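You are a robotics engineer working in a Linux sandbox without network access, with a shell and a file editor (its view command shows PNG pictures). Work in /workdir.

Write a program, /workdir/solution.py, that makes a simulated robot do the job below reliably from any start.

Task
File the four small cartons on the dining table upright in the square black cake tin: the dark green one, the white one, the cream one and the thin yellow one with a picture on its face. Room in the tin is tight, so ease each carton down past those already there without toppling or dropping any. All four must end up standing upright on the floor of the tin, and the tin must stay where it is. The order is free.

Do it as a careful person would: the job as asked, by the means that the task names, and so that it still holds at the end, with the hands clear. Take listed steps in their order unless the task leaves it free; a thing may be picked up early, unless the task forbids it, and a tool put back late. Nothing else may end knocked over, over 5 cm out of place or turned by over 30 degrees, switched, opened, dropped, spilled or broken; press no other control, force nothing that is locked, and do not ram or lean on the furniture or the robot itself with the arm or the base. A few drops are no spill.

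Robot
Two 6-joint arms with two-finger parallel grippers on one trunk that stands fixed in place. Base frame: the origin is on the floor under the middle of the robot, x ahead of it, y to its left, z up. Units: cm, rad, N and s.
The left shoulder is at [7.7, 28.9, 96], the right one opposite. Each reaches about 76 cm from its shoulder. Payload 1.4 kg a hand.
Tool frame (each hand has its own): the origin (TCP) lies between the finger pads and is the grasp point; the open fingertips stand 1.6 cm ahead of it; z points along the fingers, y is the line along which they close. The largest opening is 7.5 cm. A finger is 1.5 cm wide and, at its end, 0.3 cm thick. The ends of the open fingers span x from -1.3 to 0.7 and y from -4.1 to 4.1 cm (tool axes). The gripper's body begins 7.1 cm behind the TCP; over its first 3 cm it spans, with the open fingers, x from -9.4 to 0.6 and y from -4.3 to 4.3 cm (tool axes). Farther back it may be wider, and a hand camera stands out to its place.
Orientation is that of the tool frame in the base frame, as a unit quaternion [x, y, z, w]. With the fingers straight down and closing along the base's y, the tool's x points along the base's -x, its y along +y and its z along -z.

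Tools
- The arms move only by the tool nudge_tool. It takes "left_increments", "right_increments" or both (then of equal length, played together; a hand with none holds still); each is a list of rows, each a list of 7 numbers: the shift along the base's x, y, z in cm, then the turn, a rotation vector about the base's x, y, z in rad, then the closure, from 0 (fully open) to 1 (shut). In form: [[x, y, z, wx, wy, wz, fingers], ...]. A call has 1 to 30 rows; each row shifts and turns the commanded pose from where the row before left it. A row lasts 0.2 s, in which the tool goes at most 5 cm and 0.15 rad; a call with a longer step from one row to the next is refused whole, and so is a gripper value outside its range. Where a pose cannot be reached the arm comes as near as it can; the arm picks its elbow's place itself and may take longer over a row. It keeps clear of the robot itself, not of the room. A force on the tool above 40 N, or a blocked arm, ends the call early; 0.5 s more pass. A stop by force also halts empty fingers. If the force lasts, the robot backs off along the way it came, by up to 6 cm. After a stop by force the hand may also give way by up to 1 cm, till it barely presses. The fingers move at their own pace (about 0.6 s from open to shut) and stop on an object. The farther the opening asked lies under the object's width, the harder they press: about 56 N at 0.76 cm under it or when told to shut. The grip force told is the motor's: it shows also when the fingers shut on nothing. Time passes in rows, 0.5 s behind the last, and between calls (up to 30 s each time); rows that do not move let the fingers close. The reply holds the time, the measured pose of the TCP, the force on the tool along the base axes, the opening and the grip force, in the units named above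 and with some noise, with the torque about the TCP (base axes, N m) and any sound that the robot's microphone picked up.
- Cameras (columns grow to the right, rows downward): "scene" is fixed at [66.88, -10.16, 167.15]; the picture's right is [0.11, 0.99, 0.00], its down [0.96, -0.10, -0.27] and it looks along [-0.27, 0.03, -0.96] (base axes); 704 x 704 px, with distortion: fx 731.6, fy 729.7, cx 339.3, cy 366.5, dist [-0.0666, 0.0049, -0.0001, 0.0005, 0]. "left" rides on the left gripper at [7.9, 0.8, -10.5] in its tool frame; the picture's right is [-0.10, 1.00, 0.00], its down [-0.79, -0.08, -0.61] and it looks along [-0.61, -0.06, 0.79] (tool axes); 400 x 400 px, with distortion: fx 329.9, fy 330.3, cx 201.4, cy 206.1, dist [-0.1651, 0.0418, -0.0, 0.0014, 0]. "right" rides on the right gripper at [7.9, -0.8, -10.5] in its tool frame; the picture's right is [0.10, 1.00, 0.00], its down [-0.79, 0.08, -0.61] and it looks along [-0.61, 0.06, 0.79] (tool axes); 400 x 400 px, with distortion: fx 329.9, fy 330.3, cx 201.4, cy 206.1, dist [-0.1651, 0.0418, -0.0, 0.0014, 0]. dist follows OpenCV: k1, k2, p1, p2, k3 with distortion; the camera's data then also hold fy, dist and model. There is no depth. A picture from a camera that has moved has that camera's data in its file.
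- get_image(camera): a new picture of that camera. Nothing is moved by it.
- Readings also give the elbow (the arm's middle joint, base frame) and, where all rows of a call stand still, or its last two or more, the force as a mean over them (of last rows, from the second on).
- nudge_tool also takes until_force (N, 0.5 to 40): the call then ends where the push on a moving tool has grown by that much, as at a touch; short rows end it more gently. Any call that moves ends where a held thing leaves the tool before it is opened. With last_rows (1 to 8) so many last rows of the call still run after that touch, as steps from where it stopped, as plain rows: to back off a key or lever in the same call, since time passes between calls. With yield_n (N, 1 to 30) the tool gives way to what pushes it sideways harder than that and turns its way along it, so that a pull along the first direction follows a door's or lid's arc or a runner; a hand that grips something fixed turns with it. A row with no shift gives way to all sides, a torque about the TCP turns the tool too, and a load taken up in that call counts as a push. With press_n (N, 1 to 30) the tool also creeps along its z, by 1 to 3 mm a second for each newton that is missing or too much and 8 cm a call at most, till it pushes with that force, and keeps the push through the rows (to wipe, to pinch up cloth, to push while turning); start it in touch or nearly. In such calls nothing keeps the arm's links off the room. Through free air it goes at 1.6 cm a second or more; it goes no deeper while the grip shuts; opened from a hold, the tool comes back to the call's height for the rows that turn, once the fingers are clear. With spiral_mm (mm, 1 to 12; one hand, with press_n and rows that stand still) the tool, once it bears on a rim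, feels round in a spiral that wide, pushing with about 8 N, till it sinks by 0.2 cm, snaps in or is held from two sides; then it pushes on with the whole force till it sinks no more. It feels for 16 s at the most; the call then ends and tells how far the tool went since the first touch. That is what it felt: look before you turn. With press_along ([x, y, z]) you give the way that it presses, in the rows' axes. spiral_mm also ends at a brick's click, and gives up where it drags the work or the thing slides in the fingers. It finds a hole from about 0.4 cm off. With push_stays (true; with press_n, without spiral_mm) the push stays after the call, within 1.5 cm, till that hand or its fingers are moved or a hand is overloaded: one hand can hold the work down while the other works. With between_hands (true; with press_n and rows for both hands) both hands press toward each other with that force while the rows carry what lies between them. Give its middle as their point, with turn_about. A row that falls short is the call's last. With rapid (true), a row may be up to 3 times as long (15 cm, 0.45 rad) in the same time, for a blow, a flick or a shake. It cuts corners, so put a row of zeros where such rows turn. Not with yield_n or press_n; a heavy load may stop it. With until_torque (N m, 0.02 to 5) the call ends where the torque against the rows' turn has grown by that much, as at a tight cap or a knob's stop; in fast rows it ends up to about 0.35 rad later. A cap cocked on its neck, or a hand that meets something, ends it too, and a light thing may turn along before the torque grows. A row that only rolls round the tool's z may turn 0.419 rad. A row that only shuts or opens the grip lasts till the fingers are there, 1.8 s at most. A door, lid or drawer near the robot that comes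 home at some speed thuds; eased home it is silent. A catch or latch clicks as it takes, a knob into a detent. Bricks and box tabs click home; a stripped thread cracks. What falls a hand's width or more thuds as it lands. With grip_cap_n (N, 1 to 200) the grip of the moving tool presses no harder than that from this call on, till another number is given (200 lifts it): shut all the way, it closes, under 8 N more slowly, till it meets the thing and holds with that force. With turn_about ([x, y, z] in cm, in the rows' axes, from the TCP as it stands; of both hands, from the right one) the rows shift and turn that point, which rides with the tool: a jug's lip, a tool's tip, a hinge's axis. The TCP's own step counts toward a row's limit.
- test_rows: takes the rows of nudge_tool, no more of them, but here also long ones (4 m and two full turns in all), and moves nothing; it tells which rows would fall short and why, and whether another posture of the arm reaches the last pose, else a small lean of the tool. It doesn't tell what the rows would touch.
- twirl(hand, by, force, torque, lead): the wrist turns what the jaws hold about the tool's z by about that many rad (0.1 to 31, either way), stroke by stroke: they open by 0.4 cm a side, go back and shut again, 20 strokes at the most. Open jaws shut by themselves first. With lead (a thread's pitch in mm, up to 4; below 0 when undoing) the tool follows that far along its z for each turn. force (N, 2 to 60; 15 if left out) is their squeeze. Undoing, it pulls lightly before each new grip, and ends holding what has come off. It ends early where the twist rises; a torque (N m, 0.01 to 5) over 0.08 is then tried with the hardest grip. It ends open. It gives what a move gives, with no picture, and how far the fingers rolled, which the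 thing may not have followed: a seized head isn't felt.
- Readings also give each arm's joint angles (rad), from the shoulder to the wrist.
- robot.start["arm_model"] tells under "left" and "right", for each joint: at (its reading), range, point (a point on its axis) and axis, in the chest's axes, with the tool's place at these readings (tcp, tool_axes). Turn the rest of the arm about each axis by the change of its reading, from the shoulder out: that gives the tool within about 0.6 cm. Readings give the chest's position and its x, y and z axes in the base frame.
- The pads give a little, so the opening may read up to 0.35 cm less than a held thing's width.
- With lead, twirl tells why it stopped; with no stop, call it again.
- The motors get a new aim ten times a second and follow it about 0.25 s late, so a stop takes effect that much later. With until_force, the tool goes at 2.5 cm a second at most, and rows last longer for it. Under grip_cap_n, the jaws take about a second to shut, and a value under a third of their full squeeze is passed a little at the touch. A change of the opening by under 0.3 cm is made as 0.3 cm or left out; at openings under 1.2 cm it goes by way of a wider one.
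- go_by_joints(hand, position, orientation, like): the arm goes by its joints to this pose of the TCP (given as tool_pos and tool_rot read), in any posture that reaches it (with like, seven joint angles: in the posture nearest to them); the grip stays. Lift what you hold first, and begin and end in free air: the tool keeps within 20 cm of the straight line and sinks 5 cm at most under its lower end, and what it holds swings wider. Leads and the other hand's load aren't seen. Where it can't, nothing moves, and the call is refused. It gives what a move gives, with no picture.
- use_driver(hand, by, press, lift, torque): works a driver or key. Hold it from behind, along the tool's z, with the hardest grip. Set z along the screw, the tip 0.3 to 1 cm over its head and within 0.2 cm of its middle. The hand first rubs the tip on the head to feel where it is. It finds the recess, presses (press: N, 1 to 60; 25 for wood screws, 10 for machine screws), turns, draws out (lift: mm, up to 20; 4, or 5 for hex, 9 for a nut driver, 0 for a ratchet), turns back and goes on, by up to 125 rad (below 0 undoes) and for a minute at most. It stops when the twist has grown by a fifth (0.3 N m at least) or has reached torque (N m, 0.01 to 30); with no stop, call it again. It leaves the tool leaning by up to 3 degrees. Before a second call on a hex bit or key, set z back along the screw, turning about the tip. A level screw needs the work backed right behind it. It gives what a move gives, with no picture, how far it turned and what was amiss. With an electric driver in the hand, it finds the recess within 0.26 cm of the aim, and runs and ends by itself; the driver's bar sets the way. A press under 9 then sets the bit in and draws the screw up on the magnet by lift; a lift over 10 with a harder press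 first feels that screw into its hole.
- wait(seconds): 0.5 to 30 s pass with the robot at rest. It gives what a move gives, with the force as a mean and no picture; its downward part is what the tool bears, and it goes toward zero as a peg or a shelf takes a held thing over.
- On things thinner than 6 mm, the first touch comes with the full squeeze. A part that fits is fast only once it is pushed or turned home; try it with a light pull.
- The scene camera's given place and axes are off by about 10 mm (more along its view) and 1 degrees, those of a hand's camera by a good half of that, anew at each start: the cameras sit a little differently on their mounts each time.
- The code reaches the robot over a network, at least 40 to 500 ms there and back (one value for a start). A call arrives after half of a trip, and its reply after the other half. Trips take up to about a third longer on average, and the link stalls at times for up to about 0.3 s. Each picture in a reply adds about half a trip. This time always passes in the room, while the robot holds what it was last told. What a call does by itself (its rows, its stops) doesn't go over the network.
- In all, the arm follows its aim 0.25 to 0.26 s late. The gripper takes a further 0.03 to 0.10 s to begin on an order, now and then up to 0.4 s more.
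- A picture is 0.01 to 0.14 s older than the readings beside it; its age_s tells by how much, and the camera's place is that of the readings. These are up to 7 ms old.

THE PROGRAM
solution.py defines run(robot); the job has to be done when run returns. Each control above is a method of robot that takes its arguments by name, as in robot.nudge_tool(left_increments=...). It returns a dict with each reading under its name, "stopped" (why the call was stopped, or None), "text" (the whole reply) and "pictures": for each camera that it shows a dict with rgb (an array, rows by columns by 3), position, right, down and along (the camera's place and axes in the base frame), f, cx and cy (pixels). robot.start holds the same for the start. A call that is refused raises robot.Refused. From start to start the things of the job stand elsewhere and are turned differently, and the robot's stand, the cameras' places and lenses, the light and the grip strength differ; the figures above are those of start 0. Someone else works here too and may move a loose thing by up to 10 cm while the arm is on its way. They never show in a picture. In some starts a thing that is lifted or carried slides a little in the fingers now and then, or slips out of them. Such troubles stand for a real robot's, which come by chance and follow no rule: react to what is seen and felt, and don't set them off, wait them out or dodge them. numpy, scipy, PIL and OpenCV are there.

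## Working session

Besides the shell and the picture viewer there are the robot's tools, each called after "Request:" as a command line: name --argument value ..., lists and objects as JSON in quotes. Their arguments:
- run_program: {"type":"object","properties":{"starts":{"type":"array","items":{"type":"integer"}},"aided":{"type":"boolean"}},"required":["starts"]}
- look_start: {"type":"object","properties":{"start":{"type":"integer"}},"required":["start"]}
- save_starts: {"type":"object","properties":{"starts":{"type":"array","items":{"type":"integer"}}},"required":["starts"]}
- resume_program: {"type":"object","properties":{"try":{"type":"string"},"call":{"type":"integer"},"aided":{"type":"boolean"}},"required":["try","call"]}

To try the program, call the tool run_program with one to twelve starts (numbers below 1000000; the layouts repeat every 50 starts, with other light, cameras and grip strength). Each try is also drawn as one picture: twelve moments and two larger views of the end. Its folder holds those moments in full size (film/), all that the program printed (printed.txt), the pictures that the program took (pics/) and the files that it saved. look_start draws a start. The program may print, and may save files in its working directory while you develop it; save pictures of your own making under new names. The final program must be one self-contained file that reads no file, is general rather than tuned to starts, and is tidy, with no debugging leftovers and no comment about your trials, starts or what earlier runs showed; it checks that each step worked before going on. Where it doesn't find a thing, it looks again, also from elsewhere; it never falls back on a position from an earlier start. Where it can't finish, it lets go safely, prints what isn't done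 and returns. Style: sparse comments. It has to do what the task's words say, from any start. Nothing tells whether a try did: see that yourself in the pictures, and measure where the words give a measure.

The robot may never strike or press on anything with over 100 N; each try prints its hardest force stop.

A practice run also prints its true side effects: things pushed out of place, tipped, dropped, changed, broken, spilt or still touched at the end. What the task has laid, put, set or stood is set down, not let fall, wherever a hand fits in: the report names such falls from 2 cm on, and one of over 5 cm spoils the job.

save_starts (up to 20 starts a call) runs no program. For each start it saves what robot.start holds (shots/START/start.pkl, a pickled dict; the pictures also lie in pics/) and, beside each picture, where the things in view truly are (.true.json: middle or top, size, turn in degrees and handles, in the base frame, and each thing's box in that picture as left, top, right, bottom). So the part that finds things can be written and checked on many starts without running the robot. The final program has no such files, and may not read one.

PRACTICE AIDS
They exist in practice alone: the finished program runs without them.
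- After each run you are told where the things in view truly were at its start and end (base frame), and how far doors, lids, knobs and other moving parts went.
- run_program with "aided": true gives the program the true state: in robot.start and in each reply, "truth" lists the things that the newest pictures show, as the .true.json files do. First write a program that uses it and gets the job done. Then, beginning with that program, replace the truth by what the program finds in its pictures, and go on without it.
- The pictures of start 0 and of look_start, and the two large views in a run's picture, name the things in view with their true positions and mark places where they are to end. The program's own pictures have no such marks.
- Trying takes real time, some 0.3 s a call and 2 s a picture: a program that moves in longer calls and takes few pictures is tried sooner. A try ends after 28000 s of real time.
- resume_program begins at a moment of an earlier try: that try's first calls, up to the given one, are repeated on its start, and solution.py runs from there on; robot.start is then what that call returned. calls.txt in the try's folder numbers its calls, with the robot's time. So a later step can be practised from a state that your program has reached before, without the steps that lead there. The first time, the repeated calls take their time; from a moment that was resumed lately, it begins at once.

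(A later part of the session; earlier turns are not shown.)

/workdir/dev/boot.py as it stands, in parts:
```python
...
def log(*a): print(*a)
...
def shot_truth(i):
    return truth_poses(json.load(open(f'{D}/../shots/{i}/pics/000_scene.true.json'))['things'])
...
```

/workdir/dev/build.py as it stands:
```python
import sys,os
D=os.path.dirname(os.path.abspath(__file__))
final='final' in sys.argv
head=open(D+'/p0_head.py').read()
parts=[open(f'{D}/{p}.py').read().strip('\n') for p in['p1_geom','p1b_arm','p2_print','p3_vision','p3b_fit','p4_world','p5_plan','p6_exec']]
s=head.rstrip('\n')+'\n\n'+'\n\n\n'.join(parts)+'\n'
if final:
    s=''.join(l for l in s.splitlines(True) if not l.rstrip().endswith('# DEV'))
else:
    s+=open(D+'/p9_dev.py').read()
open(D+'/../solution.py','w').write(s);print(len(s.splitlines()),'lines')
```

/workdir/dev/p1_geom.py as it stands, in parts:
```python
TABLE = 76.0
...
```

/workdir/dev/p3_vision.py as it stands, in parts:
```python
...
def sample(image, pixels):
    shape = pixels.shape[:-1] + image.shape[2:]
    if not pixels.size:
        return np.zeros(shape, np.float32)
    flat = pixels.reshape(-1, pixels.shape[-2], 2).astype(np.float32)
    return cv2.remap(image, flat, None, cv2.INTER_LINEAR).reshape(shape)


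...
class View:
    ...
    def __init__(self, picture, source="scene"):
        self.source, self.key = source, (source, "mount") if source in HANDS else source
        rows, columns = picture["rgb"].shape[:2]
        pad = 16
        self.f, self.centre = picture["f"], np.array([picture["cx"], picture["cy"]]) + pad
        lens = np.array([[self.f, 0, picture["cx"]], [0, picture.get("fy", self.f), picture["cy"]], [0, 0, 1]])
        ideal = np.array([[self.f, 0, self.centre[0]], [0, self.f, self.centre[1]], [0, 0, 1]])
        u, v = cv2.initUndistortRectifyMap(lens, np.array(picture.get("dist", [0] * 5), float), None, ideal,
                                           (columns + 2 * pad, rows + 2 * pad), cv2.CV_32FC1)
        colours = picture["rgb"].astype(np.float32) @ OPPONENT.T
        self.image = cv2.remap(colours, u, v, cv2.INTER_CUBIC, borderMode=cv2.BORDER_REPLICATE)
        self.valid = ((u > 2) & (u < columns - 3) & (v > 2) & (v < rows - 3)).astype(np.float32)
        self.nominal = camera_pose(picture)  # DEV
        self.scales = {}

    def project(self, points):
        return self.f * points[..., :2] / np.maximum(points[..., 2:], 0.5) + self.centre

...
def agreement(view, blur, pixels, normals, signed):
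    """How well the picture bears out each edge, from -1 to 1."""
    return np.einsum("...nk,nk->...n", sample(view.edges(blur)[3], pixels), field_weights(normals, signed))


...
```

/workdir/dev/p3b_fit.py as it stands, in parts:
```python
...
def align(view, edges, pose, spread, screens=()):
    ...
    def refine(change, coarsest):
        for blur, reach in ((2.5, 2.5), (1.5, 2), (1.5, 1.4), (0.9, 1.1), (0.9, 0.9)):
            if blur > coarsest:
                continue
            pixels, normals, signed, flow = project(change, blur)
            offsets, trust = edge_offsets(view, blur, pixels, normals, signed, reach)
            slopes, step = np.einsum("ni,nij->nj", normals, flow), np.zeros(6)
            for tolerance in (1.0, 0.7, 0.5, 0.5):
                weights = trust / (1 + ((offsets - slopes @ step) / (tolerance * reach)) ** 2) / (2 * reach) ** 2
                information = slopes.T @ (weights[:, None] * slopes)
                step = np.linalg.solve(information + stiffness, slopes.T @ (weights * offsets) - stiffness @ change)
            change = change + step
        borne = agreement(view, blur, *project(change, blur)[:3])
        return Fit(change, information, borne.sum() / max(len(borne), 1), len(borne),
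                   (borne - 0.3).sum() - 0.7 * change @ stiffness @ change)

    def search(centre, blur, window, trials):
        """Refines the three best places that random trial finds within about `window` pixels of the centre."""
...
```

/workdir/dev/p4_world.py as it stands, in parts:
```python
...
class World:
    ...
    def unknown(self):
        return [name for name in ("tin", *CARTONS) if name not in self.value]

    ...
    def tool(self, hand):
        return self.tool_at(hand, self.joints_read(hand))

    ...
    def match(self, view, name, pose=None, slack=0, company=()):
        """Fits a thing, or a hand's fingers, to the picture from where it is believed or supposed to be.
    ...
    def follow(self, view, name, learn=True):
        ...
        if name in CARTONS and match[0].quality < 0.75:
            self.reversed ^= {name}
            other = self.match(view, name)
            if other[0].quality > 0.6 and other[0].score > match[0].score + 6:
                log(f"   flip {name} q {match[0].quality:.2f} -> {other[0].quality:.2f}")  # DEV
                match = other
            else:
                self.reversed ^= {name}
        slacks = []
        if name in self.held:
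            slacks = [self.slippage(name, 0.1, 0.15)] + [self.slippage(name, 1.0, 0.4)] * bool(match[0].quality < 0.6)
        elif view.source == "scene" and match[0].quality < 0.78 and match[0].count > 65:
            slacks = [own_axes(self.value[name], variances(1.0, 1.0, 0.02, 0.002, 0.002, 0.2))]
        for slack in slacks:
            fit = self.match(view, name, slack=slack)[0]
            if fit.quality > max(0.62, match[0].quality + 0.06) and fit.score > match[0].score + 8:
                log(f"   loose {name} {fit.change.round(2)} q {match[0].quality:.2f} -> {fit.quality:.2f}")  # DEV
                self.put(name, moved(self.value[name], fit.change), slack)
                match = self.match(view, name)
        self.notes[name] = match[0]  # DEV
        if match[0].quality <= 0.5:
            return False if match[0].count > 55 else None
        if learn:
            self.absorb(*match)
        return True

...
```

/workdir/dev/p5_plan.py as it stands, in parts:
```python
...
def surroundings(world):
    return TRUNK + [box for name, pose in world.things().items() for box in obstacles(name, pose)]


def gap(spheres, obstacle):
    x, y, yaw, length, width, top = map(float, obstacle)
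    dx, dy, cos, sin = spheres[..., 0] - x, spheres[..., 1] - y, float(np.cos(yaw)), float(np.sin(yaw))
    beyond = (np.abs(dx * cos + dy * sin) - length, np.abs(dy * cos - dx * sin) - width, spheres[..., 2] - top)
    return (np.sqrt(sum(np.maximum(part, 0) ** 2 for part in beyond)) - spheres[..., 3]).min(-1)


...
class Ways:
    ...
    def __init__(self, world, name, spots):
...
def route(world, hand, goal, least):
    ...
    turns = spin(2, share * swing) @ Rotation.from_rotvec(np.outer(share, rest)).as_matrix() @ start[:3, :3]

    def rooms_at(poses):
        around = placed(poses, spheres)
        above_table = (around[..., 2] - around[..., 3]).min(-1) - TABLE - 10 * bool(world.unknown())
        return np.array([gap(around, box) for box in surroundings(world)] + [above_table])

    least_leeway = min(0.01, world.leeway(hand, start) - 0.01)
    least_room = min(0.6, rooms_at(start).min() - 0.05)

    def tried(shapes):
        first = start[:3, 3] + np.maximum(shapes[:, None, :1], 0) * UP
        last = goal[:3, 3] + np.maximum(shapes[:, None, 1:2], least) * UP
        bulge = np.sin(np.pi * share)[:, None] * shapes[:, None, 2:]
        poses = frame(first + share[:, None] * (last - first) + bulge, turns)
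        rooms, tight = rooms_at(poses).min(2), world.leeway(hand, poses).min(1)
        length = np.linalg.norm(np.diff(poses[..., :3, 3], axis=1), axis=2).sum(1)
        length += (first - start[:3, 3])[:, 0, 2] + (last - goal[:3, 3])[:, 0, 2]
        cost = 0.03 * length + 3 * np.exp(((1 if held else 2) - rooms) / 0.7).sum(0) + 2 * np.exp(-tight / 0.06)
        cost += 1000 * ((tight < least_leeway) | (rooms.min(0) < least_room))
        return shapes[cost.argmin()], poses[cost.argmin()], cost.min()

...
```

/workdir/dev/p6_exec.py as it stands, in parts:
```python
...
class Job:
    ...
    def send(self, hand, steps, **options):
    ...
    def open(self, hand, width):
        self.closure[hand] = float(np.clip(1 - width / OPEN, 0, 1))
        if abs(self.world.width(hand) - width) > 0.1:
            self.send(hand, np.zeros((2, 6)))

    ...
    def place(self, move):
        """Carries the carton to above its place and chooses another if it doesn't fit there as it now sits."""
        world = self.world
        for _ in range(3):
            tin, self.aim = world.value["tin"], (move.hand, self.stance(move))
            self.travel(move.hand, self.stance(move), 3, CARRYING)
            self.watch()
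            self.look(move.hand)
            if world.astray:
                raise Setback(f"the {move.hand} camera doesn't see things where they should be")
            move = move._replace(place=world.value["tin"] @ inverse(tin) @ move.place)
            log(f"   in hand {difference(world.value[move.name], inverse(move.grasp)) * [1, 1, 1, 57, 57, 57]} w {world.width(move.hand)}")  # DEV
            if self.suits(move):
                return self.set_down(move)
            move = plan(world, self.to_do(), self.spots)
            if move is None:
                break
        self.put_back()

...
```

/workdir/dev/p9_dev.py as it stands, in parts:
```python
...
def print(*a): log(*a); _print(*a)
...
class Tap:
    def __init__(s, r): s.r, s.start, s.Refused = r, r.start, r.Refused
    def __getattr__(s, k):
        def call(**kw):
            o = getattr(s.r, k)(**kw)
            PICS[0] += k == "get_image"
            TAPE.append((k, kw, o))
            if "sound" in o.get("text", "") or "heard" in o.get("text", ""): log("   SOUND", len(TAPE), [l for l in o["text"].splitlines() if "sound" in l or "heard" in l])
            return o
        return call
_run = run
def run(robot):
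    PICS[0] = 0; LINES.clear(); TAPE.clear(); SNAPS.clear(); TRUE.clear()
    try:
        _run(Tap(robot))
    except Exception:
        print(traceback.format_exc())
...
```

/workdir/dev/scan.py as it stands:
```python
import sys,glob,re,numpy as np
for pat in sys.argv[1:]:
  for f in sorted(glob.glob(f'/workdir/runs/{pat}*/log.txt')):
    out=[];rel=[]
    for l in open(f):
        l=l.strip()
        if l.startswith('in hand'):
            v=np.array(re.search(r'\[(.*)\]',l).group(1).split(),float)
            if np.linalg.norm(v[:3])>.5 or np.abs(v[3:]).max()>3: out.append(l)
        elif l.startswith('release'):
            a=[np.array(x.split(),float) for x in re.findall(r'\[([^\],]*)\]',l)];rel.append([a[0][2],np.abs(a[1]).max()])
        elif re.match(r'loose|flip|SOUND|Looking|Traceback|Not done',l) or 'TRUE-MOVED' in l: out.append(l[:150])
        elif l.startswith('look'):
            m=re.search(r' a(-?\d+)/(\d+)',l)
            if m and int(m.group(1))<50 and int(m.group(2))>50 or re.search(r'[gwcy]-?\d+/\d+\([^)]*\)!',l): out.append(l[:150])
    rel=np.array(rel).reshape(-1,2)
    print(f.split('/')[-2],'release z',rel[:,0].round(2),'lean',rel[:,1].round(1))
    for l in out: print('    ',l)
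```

```bash
cd /workdir/dev; export OMP_NUM_THREADS=1 OPENBLAS_NUM_THREADS=1; python3 - <<'E'
def sub(f,a,b):
    s=open(f).read();assert s.count(a)==1,(f,a,s.count(a));open(f,'w').write(s.replace(a,b))
sub('p3_vision.py','''        self.nominal = camera_pose''','''        self.burnt = (cv2.erode(self.image[..., 0], np.ones((5, 5))) > 238).astype(np.float32)
        self.nominal = camera_pose''')
sub('p3b_fit.py','''        borne = agreement(view, blur, *project(change, blur)[:3])
''','''        pixels, normals, signed, _ = project(change, blur)
        borne = agreement(view, blur, pixels, normals, signed)
        borne = borne[(borne > 0.3) | (sample(view.burnt, pixels) < 0.5)]
''')
E
python3 show.py 013_start72 14 33;python3 show.py 013_start71 14bz 20z 31 1z
```

```text
14 left {'fingers': (0.56, 126), 'all': (0.77, 276), 'white': (0.83, 153), 'yellow': (0.8, 85), 'tin': (0.4, 33)} []
33 left {'fingers': (0.77, 126), 'all': (0.69, 666), 'green': (0.9, 152), 'white': (0.86, 172), 'cream': (0.7, 86), 'tin': (0.56, 251)} []
   loose tin [ 0.39  0.37  0.    0.   -0.   -0.06] q 0.42 -> 0.73
20 scene {'white': (0.9, 140), 'tin': (0.73, 286), 'yellow': (0.9, 96), 'green': (0.79, 25)} []
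31 right {'cream': (0.75, 178), 'all': (0.5, 76), 'white': (0.5, 76)} ['white']
1 scene {} []
   found yellow 0.94 at [39.1  5.9 81. ] up [-0.  0.  1.]
   found green 0.93 at [ 52.6 -15.7  80.5] up [ 0. -0.  1.]
   found cream 0.90 at [ 66.4 -23.6  80.7] up [-0.  0.  1.]
   found white 0.86 at [45.5 -8.  81. ] up [0. 0. 1.]Traceback (most recent call last):
  File "/workdir/dev/show.py", line 34, in <module>
    ims.append(zoomed(W,v,'r' in a) if 'z' in a else overlay(W,v,dots='r' not in a));cv2.putText(ims[-1],a,(5,22),0,.8,(0,255,255),2)
               ~~~~~~^^^^^^^^^^^^^^
  File "/workdir/dev/show.py", line 22, in zoomed
    c=v.project(carry(inverse(W.locate(v.key)[0]),W.locate(on)[0][None,:3,3]))[0]
                                                  ~~~~~~~~^^^^
  File "/workdir/dev/p4_world.py", line 141, in locate
    pose = pose @ self.value[key]
                  ~~~~~~~~~~^^^^^
KeyError: 'tin'
```

View /workdir/view/a.png

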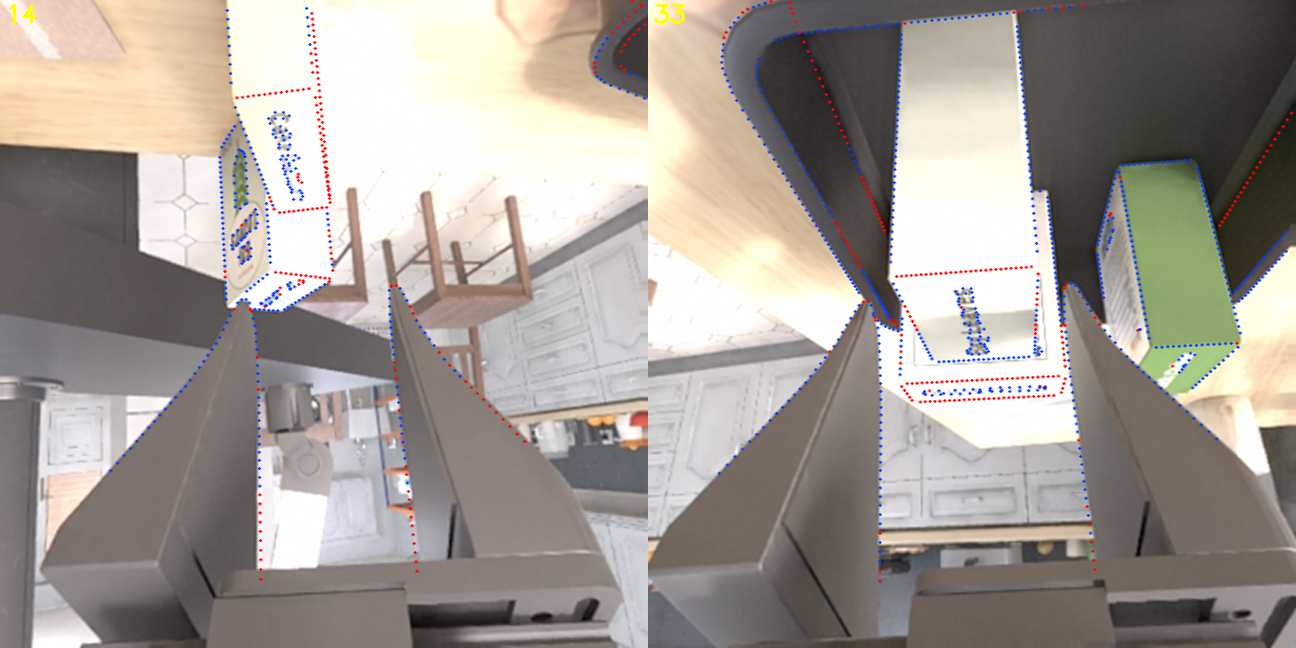

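```bash
cd /workdir/dev; export OMP_NUM_THREADS=1 OPENBLAS_NUM_THREADS=1; head -9 ../runs/013_start71/log.txt | cut -c1-120; python3 show.py 013_start71 14bz 14bzr 20z 4z >/dev/null
```

```text
   route left up 0.0 to [ 30.    44.   103.54] (+1.5)
   route right up 0.0 to [ 30.   -44.   103.22] (+1.2)
  look scene #1 t=7 
   found yellow 0.94 at [39.1  5.9 81. ] up [-0.  0.  1.]
   found green 0.93 at [ 52.6 -15.7  80.5] up [ 0. -0.  1.]
   found cream 0.90 at [ 66.4 -23.6  80.7] up [-0.  0.  1.]
   found white 0.86 at [45.5 -8.  81. ] up [0. 0. 1.]
   found tin 0.81 at [63.   3.7 75.7] up [-0.  0.  1.]
MOVE white left tilt 60 span 3.5 to [ 3.83 -0.    5.4 ] cost 4.9
```

View /workdir/view/a.png

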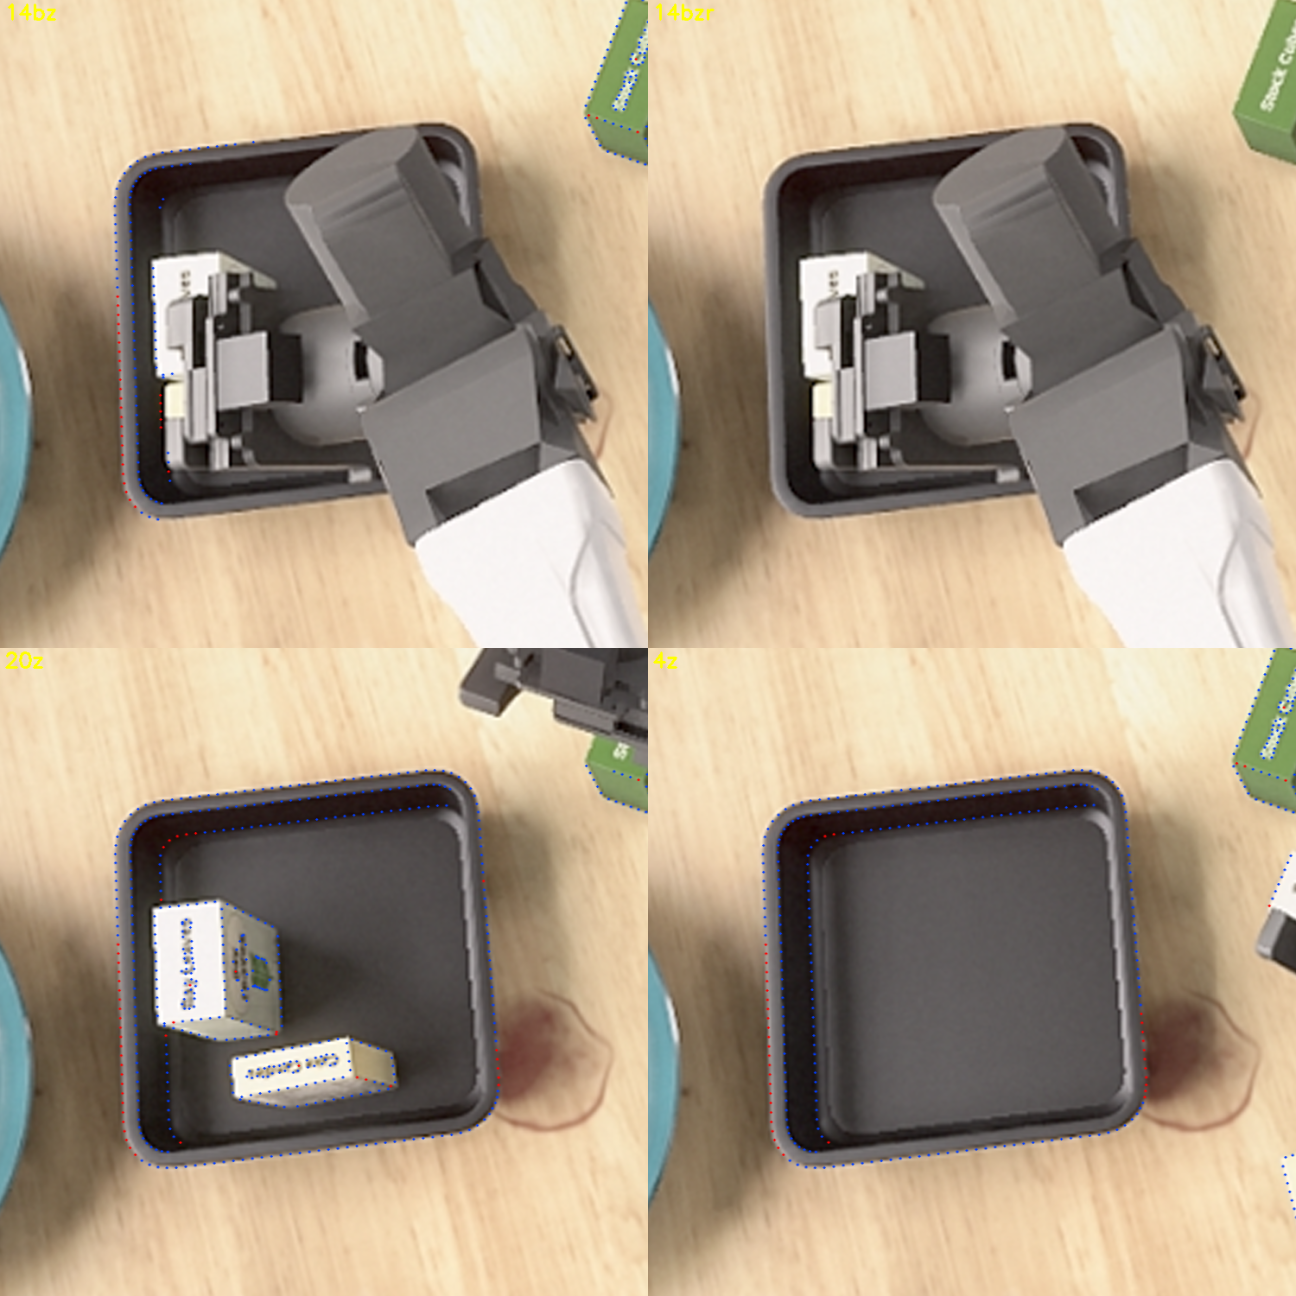

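```bash
cd /workdir/dev; export OMP_NUM_THREADS=1 OPENBLAS_NUM_THREADS=1; python3 - <<'E'
def sub(f,a,b):
    s=open(f).read();assert s.count(a)==1,(f,a,s.count(a));open(f,'w').write(s.replace(a,b))
f='p4_world.py'
sub(f,'''        slacks = []
''','''        slacks, plain = [], match[0].count > (220 if name == "tin" else 65)
''')
sub(f,'match[0].quality < 0.78 and match[0].count > 65:','match[0].quality < 0.78 and plain:')
sub(f,'''            return False if match[0].count > 55 else None
''','''            return False if plain or match[0].count > 55 and match[0].quality < 0.3 else None
''')
f='p6_exec.py'
sub(f,'''        for _ in range(3):
            height = self.world.tool(hand)[2, 3] - goal[2, 3]
            log(f"   down {height:.2f} F {self.world.readings[hand + '_ft_force']}")  # DEV
            self.send(hand, [(0, 0, -0.2, 0, 0, 0)] * 2)
            if max(height, 0) - self.world.tool(hand)[2, 3] + goal[2, 3] < 0.1 and height < 0.2:
                break
''','''        for _ in range(7):
            before = self.world.tool(hand)[2, 3] - goal[2, 3]
            log(f"   down {before:.2f} F {self.world.readings[hand + '_ft_force']}")  # DEV
            self.send(hand, [(0, 0, -0.2, 0, 0, 0)] * 2)
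            height, push = self.world.tool(hand)[2, 3] - goal[2, 3], self.world.readings[hand + "_ft_force"][2]
            if before - height < 0.1 and (height < 0.2 or push > 5) or height < -0.6:
                break
''')
E
python3 t_find.py 0.6 2>&1 | tail -4 | cut -c1-200; python3 build.py; grep -h -A1 "^   down" ../runs/013*/log.txt | grep -E "down|release" | awk '{ if ($1=="down") printf "%s/%s ", $2, $6; else print "| rel", $0 }' | sed -E 's/release at \[[^]]* ([-0-9.]+) *\].*F/\1/' | cut -c1-120 | head -26
```

```text
tin bad []
wrong []
flips [(21, ['yellow']), (26, ['green']), (119, ['white'])]
unknown 1y 4y 6y 12c 19gw 22y 23wy 30g 32w 34y 100gcy 101y 123y 127y 128c 131g 132gw 134gy
1456 lines
0.13/1.2] | rel    0.1 [7.0, 1.7, 0.8]
0.05/2.7] | rel    0.05 [-7.4, -2.4, 2.0]
0.02/2.7] | rel    0.1 [-1.3, 0.4, 3.7]
0.07/1.5] | rel    0.02 [1.7, 0.2, 2.2]
-0.05/2.0] | rel    -0.1 [3.4, -0.8, 1.3]
-0.08/1.5] | rel    -0.07 [0.5, 0.7, 2.5]
0.09/0.4] | rel    -0.39 [-0.8, 0.0, 2.9]
0.01/1.2] | rel    -0.05 [0.7, 0.3, 2.1]
0.21/1.4] 0.15/1.2] | rel    0.19 [-2.2, -0.6, 1.6]
0.17/1.1] 0.04/2.2] | rel    0.09 [-8.6, 2.7, 3.2]
0.13/2.2] | rel    0.18 [-2.4, -1.2, 2.4]
0.08/0.8] | rel    0.09 [-3.1, 0.6, 2.7]
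0.19/2.3] 0.04/3.5] | rel    0.01 [-5.8, 0.6, 5.5]
0.14/2.3] | rel    0.1 [0.5, -1.2, 3.4]
-0.03/2.1] | rel    -0.03 [0.2, -0.9, 3.2]
0.03/1.7] | rel    -0.03 [1.4, -0.5, 6.5]
0.06/1.0] | rel    -0.02 [2.0, -1.2, 2.5]
1.27/0.4] 0.87/2.2] 0.47/1.3] | rel    0.13 [0.4, -0.3, 1.6]
-0.06/2.8] -0.18/4.4] -0.12/4.5] | rel    -0.18 [1.3, -1.1, 5.0]
0.22/-0.8] 0.03/2.6] | rel    0.06 [1.7, -1.6, 4.8]
-0.01/1.0] | rel    -0.01 [-3.1, -1.0, 2.1]
0.28/2.1] 0.23/2.9] 0.13/2.8] | rel    0.13 [-3.8, 0.9, 3.3]
0.21/1.0] 0.18/2.3] 0.06/3.1] | rel    0.06 [-0.9, -0.4, 6.2]
0.14/1.4] | rel    0.1 [-1.6, -1.0, 1.4]
0.19/2.3] | rel    0.13 [-2.5, -1.5, 1.6]
```

Request:
run_program --starts '[77,78,79,80,81,82,83]'

```text
start 77: the program ran to its end; ended at 262 s after 131 calls; force stops 0; side effects: none; picture: runs/014_start77/film.png
truly, at the start (base frame, cm): box of stock cubes middle [51.8, -10.1, 80.5], turned -89.0 degrees; cake tin1 top [62.4, 4.9, 76.4], turned -122.0 degrees; box of bay leaves middle [42.6, -3.6, 81.0], turned -161.0 degrees; box of dried yeast middle [69.9, -23.3, 80.7], turned 54.0 degrees; box of cake candles middle [31.1, 7.9, 81.0], turned 139.0 degrees; napkin middle [31.5, 31.8, 76.1], its own corners [[52.8, 34.4, 76.2], [30.6, 51.8, 76.4], [12.2, 29.8, 76.1], [34.2, 12.4, 76.1]], 100% lying open; square cake tin middle [62.4, 4.9, 78.2], turned -122.0 degrees; left dining table drawer middle [50.7, 30.7, 64.4], slid to 0.0 (shut 0.0, open 60.5); apple middle [60.9, 43.9, 79.1], turned 135.0 degrees
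truly, at the end (base frame, cm): box of stock cubes middle [60.8, 1.8, 80.9], turned -121.0 degrees; cake tin1 top [62.4, 4.9, 76.4], turned -122.0 degrees; box of bay leaves middle [64.8, 8.1, 81.4], turned 148.0 degrees; box of dried yeast middle [68.2, 2.0, 81.1], turned 59.0 degrees; box of cake candles middle [54.7, 4.6, 81.4], turned 59.0 degrees; napkin middle [31.5, 31.8, 76.1], its own corners [[52.8, 34.4, 76.2], [30.6, 51.8, 76.4], [12.2, 29.8, 76.1], [34.2, 12.4, 76.1]], 100% lying open
truly, parts that move: left dining table drawer slides from 0 (shut) to 605 (open) mm: 0 at the start, 0 to 0 on the way, 0 at the end
All four cartons stand in the tin.

start 78: the program ran to its end; ended at 294 s after 127 calls; force stops 0; side effects: none; picture: runs/014_start78/film.png
truly, at the start (base frame, cm): box of stock cubes middle [44.8, -14.1, 80.5], turned 79.0 degrees; cake tin1 top [47.0, 8.6, 76.4], turned 69.0 degrees; box of bay leaves middle [35.6, -4.6, 81.0], turned -168.0 degrees; box of dried yeast middle [53.7, -25.8, 80.7], turned 45.0 degrees; box of cake candles middle [25.3, 3.1, 81.0], turned 55.0 degrees; napkin middle [20.9, 28.3, 76.1], its own corners [[42.2, 30.9, 76.2], [20.0, 48.3, 76.4], [1.6, 26.3, 76.1], [23.6, 8.9, 76.1]], 100% lying open; square cake tin middle [47.0, 8.6, 78.2], turned 69.0 degrees; left dining table drawer middle [40.1, 27.1, 64.4], slid to 0.0 (shut 0.0, open 60.5); apple middle [50.3, 40.4, 79.1], turned 135.0 degrees
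truly, at the end (base frame, cm): box of stock cubes middle [50.7, 7.3, 80.9], turned 69.0 degrees; box of bay leaves middle [43.6, 10.2, 81.4], turned 69.0 degrees; box of dried yeast middle [41.2, 4.6, 81.1], turned -21.0 degrees; box of cake candles middle [49.7, 14.5, 81.4], turned 159.0 degrees; apple middle [50.3, 40.4, 79.1], turned 135.0 degrees; napkin middle [20.9, 28.3, 76.1], its own corners [[42.2, 30.9, 76.2], [20.0, 48.3, 76.4], [1.6, 26.3, 76.1], [23.6, 8.9, 76.1]], 100% lying open
truly, parts that move: left dining table drawer slides from 0 (shut) to 605 (open) mm: 0 at the start, 0 to 0 on the way, 0 at the end
All four cartons stand in the tin.

start 79: the program ran to its end; ended at 256 s after 125 calls; force stops 0; side effects: none; picture: runs/014_start79/film.png
truly, at the start (base frame, cm): box of stock cubes middle [56.6, -14.5, 80.5], turned 84.0 degrees; cake tin1 top [68.4, 2.9, 76.4], turned -77.0 degrees; box of bay leaves middle [48.9, -7.2, 81.0], turned 29.0 degrees; box of dried yeast middle [54.0, -32.0, 80.7], turned 118.0 degrees; box of cake candles middle [47.3, 15.3, 81.0], turned 117.0 degrees
truly, at the end (base frame, cm): box of stock cubes middle [63.6, 7.9, 80.9], turned 13.0 degrees; box of bay leaves middle [70.1, -2.7, 81.4], turned 13.0 degrees; box of dried yeast middle [65.5, 0.4, 81.1], turned -167.0 degrees; box of cake candles middle [68.9, 4.5, 81.4], turned -166.0 degrees
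truly, parts that move: left dining table drawer slides from 0 (shut) to 605 (open) mm: 0 at the start, 0 to 0 on the way, 0 at the end
All four cartons stand in the tin.

start 80: the program ran to its end; ended at 288 s after 131 calls; force stops 0; side effects: none; picture: runs/014_start80/film.png
truly, at the start (base frame, cm): box of stock cubes middle [45.6, -13.2, 80.5], turned 23.0 degrees; cake tin1 top [58.3, 0.6, 76.4], turned -27.0 degrees; box of bay leaves middle [31.7, 3.0, 81.0], turned 19.0 degrees; box of dried yeast middle [65.3, -22.0, 80.7], turned 85.0 degrees; box of cake candles middle [40.4, 11.4, 81.0], turned 170.0 degrees; napkin middle [24.4, 31.8, 76.1], its own corners [[45.8, 34.4, 76.2], [23.6, 51.8, 76.4], [5.2, 29.8, 76.1], [27.2, 12.4, 76.1]], 100% lying open; square cake tin middle [58.3, 0.6, 78.2], turned -27.0 degrees
truly, at the end (base frame, cm): box of stock cubes middle [62.2, -1.1, 80.9], turned 63.0 degrees; cake tin1 top [58.3, 0.6, 76.4], turned -27.0 degrees; box of bay leaves middle [55.6, 4.4, 81.4], turned -27.0 degrees; box of dried yeast middle [53.3, -1.0, 81.1], turned 153.0 degrees; box of cake candles middle [61.8, 6.4, 81.4], turned 153.0 degrees; napkin middle [24.4, 31.8, 76.1], its own corners [[45.8, 34.4, 76.2], [23.6, 51.8, 76.4], [5.2, 29.8, 76.1], [27.2, 12.4, 76.1]], 100% lying open
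truly, parts that move: left dining table drawer slides from 0 (shut) to 605 (open) mm: 0 at the start, 0 to 0 on the way, 0 at the end
All four cartons stand in the tin.

start 81: the program ran to its end; ended at 233 s after 122 calls; force stops 0; side effects: none; picture: runs/014_start81/film.png
truly, at the start (base frame, cm): box of stock cubes middle [41.0, 2.5, 80.5], turned 125.0 degrees; cake tin1 top [65.0, 6.7, 76.4], turned 14.0 degrees; box of bay leaves middle [43.4, 14.1, 81.0], turned 33.0 degrees; box of dried yeast middle [61.4, -18.4, 80.7], turned -34.0 degrees; box of cake candles middle [29.3, 7.6, 81.0], turned -53.0 degrees; napkin middle [27.9, 35.3, 76.1], its own corners [[49.3, 38.0, 76.2], [27.1, 55.4, 76.4], [8.7, 33.4, 76.1], [30.7, 16.0, 76.1]], 100% lying open; square cake tin middle [65.0, 6.7, 78.2], turned 14.0 degrees; left dining table drawer middle [47.2, 34.2, 64.4], slid to 0.0 (shut 0.0, open 60.5); apple middle [57.4, 47.5, 79.1], turned 135.0 degrees
truly, at the end (base frame, cm): box of stock cubes middle [60.5, 9.3, 80.9], turned -167.0 degrees; box of bay leaves middle [69.1, 13.6, 81.4], turned 15.0 degrees; box of dried yeast middle [62.9, 0.3, 81.1], turned 14.0 degrees; box of cake candles middle [66.0, 4.9, 81.4], turned 14.0 degrees; napkin middle [27.9, 35.3, 76.1], its own corners [[49.3, 38.0, 76.2], [27.1, 55.4, 76.4], [8.7, 33.4, 76.1], [30.7, 16.0, 76.1]], 100% lying open; apple middle [57.4, 47.5, 79.1], turned 135.0 degrees
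truly, parts that move: left dining table drawer slides from 0 (shut) to 605 (open) mm: 0 at the start, 0 to 0 on the way, 0 at the end; right dining table drawer slides from 0 (shut) to 605 (open) mm: 0 at the start, 0 to 0 on the way, 0 at the end
All four cartons stand in the tin.

start 82: the program ran to its end; ended at 265 s after 122 calls; force stops 0; side effects: none; picture: runs/014_start82/film.png
truly, at the start (base frame, cm): box of stock cubes middle [51.8, -10.0, 80.5], turned 163.0 degrees; cake tin1 top [61.2, 2.7, 76.4], turned 43.0 degrees; box of bay leaves middle [38.8, 11.0, 81.0], turned 33.0 degrees; box of dried yeast middle [68.0, -11.9, 80.7], turned 67.0 degrees; box of cake candles middle [34.5, 3.5, 81.0], turned 25.0 degrees; napkin middle [24.4, 31.8, 76.1], its own corners [[45.8, 34.4, 76.2], [23.6, 51.8, 76.4], [5.2, 29.8, 76.1], [27.2, 12.4, 76.1]], 100% lying open; square cake tin middle [61.2, 2.7, 78.2], turned 43.0 degrees
truly, at the end (base frame, cm): box of stock cubes middle [61.6, 8.3, 80.9], turned 133.0 degrees; cake tin1 top [61.2, 2.7, 76.4], turned 43.0 degrees; box of bay leaves middle [55.7, 3.4, 81.4], turned -47.0 degrees; box of dried yeast middle [60.0, -1.3, 81.1], turned 43.0 degrees; box of cake candles middle [66.2, -2.2, 81.4], turned 43.0 degrees; napkin middle [24.4, 31.8, 76.1], its own corners [[45.8, 34.4, 76.2], [23.6, 51.8, 76.4], [5.2, 29.8, 76.1], [27.2, 12.4, 76.1]], 100% lying open
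truly, parts that move: right dining table drawer slides from 0 (shut) to 605 (open) mm: 0 at the start, 0 to 0 on the way, 0 at the end
All four cartons stand in the tin.

start 83: the program ran to its end; ended at 242 s after 119 calls; force stops 0; side effects: none; picture: runs/014_start83/film.png
truly, at the start (base frame, cm): box of stock cubes middle [40.3, -7.5, 80.5], turned -117.0 degrees; cake tin1 top [67.8, -2.9, 76.4], turned -121.0 degrees; box of bay leaves middle [40.6, 4.0, 81.0], turned 4.0 degrees; box of dried yeast middle [61.7, -22.8, 80.7], turned -169.0 degrees; box of cake candles middle [47.2, 10.9, 81.0], turned -6.0 degrees; napkin middle [27.9, 28.3, 76.1], its own corners [[49.3, 30.9, 76.2], [27.1, 48.3, 76.4], [8.7, 26.3, 76.1], [30.7, 8.9, 76.1]], 100% lying open; square cake tin middle [67.8, -2.9, 78.2], turned -121.0 degrees
truly, at the end (base frame, cm): box of stock cubes middle [69.3, -8.1, 80.9], turned -121.0 degrees; box of bay leaves middle [70.2, 0.4, 81.4], turned -31.0 degrees; box of dried yeast middle [63.0, 0.3, 81.1], turned -121.0 degrees; box of cake candles middle [64.3, -5.5, 81.4], turned 59.0 degrees; napkin middle [27.9, 28.3, 76.1], its own corners [[49.3, 30.9, 76.2], [27.1, 48.3, 76.4], [8.7, 26.3, 76.1], [30.7, 8.9, 76.1]], 100% lying open; apple middle [57.4, 40.4, 79.1], turned 135.0 degrees
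truly, parts that move: left dining table drawer slides from 0 (shut) to 605 (open) mm: 0 at the start, 0 to 0 on the way, 0 at the end
All four cartons stand in the tin.
```

```bash
cd /workdir/dev; export OMP_NUM_THREADS=1 OPENBLAS_NUM_THREADS=1; python3 scan.py 014 | grep -v "release z"; cat > /tmp/z.py <<'E'
import sys,re;sys.path.insert(0,'/workdir/dev')
from boot import *
worst=[]
for f in sorted(glob.glob('/workdir/runs/01[0-4]*/log.txt')):
    n=int(re.search(r'start(\d+)',f).group(1));P=shot_truth(n%50);F={}
    for l in open(f):
        m=re.match(r'\s+found (\w+) \S+ at \[(.*?)\]',l)
        if m: F.setdefault(m.group(1),np.array(m.group(2).split(),float))
    E=np.array([F[k][:2]-P[k][:2,3] for k in F if k in P])
    if len(E): worst.append(np.linalg.norm(E-np.median(E,0),axis=1).max())
print(len(worst),np.sort(worst).round(1))
E
python3 /tmp/z.py; ls ../runs/014_start77; head -5 ../runs/014_start77/calls.txt | cut -c1-200
```

```text
     look right #26 t=194 f81/128(0.0,0) a67/389(0.1,0) y81/141(0.1,0) c80/114(0.1,1) g50/98(0.0,0)! t78/35(0.0,0)
31 [0.2 0.2 0.2 0.2 0.2 0.2 0.2 0.2 0.2 0.2 0.3 0.3 0.3 0.3 0.3 0.3 0.3 0.3 0.4 0.4 0.4 0.4 0.4 0.4 0.5 0.5 0.5 0.6 0.7 0.8 1. ]
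calls.txt
film
film.png
log.txt
pics
printed.txt
solution.py
tape.pkl
1 4.2 s nudge_tool
2 8.1 s nudge_tool
3 8.2 s get_image
4 22.0 s nudge_tool
5 22.2 s get_image
```

```bash
cd /workdir/dev; export OMP_NUM_THREADS=1 OPENBLAS_NUM_THREADS=1; python3 - <<'E'
def sub(f,a,b):
    s=open(f).read();assert s.count(a)==1,(f,a,s.count(a));open(f,'w').write(s.replace(a,b))
f='p9_dev.py'
sub(f,'''    def __init__(s, r): s.r, s.start, s.Refused = r, r.start, r.Refused
''','''    def __init__(s, r):
        s.r, s.start, s.Refused = r, r.start, r.Refused
        s.rng = np.random.default_rng(int(r.start["pictures"]["scene"]["rgb"][::50, ::50].sum()) + SEED)
        s.carry, s.carries, s.share, s.last = s.rng.integers(1, 5), 0, s.rng.uniform(0.1, 1.1), r.start
    def fault(s, kw):
        key = [k for k in kw if k.endswith("_increments")][0]; R = np.array(kw[key]); w = s.last[key[:-10] + "grip_width"]
        if FAULT != "drop" or "truth" not in s.start or R[-1, 6] < 1 or np.linalg.norm(R[:, :2].sum(0)) < 8: return None
        s.carries += 1
        if s.carries != s.carry: return None
        j = max(1, min(len(R), int(s.share * len(R)))); c = max(0, 1 - (w + 1.0) / 7.5)
        s.r.nudge_tool(**{key: R[:j].tolist()})
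        o = s.r.nudge_tool(**{key: [[0] * 6 + [c]] * 3 + [[0] * 6 + [1]] * 3})
        print(f"INJECTED DROP carry {s.carry} share {s.share:.2f} at {o[key[:-10] + 'tool_pos']}")
        return o
''')
sub(f,'''            o = getattr(s.r, k)(**kw)
''','''            o = k == "nudge_tool" and s.fault(kw) or getattr(s.r, k)(**kw)
            if k == "nudge_tool": s.last = o
''')
sub('build.py','''    s+=open(D+'/p9_dev.py').read()''','''    s+=f"\\nFAULT, SEED = {os.environ.get('FAULT')!r}, {os.environ.get('SEED', 0)}\\n"+open(D+'/p9_dev.py').read()''')
f='p5_plan.py'
sub(f,'''        above_table = (around[..., 2] - around[..., 3]).min(-1) - TABLE - 10 * bool(world.unknown())
        return np.array([gap(around, box) for box in surroundings(world)] + [above_table])
''','''        return np.array([gap(around, box) for box in surroundings(world)] +
                        [(around[..., 2] - around[..., 3]).min(-1) - floor])
''')
sub(f,'''    def rooms_at(poses):
''','''    floor = TABLE if held and not world.unknown() else TABLE + 9.5  # where it may, it keeps above any carton

    def rooms_at(poses):
''')
sub(f,'''    least_room = min(0.6, rooms_at(start).min() - 0.05)
''','''    least_room = np.minimum(0.6, rooms_at(start) - 0.05)[:, None]
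    least_room[-1] = min(least_room[-1], TABLE + 0.6 - floor)
''')
sub(f,'(rooms.min(0) < least_room))','(rooms < least_room).any(0))')
E
python3 t_plan.py | awk '/NOWAY|STUCK|\*|\(/'; FAULT=drop python3 build.py
```

```text
1475 lines
```

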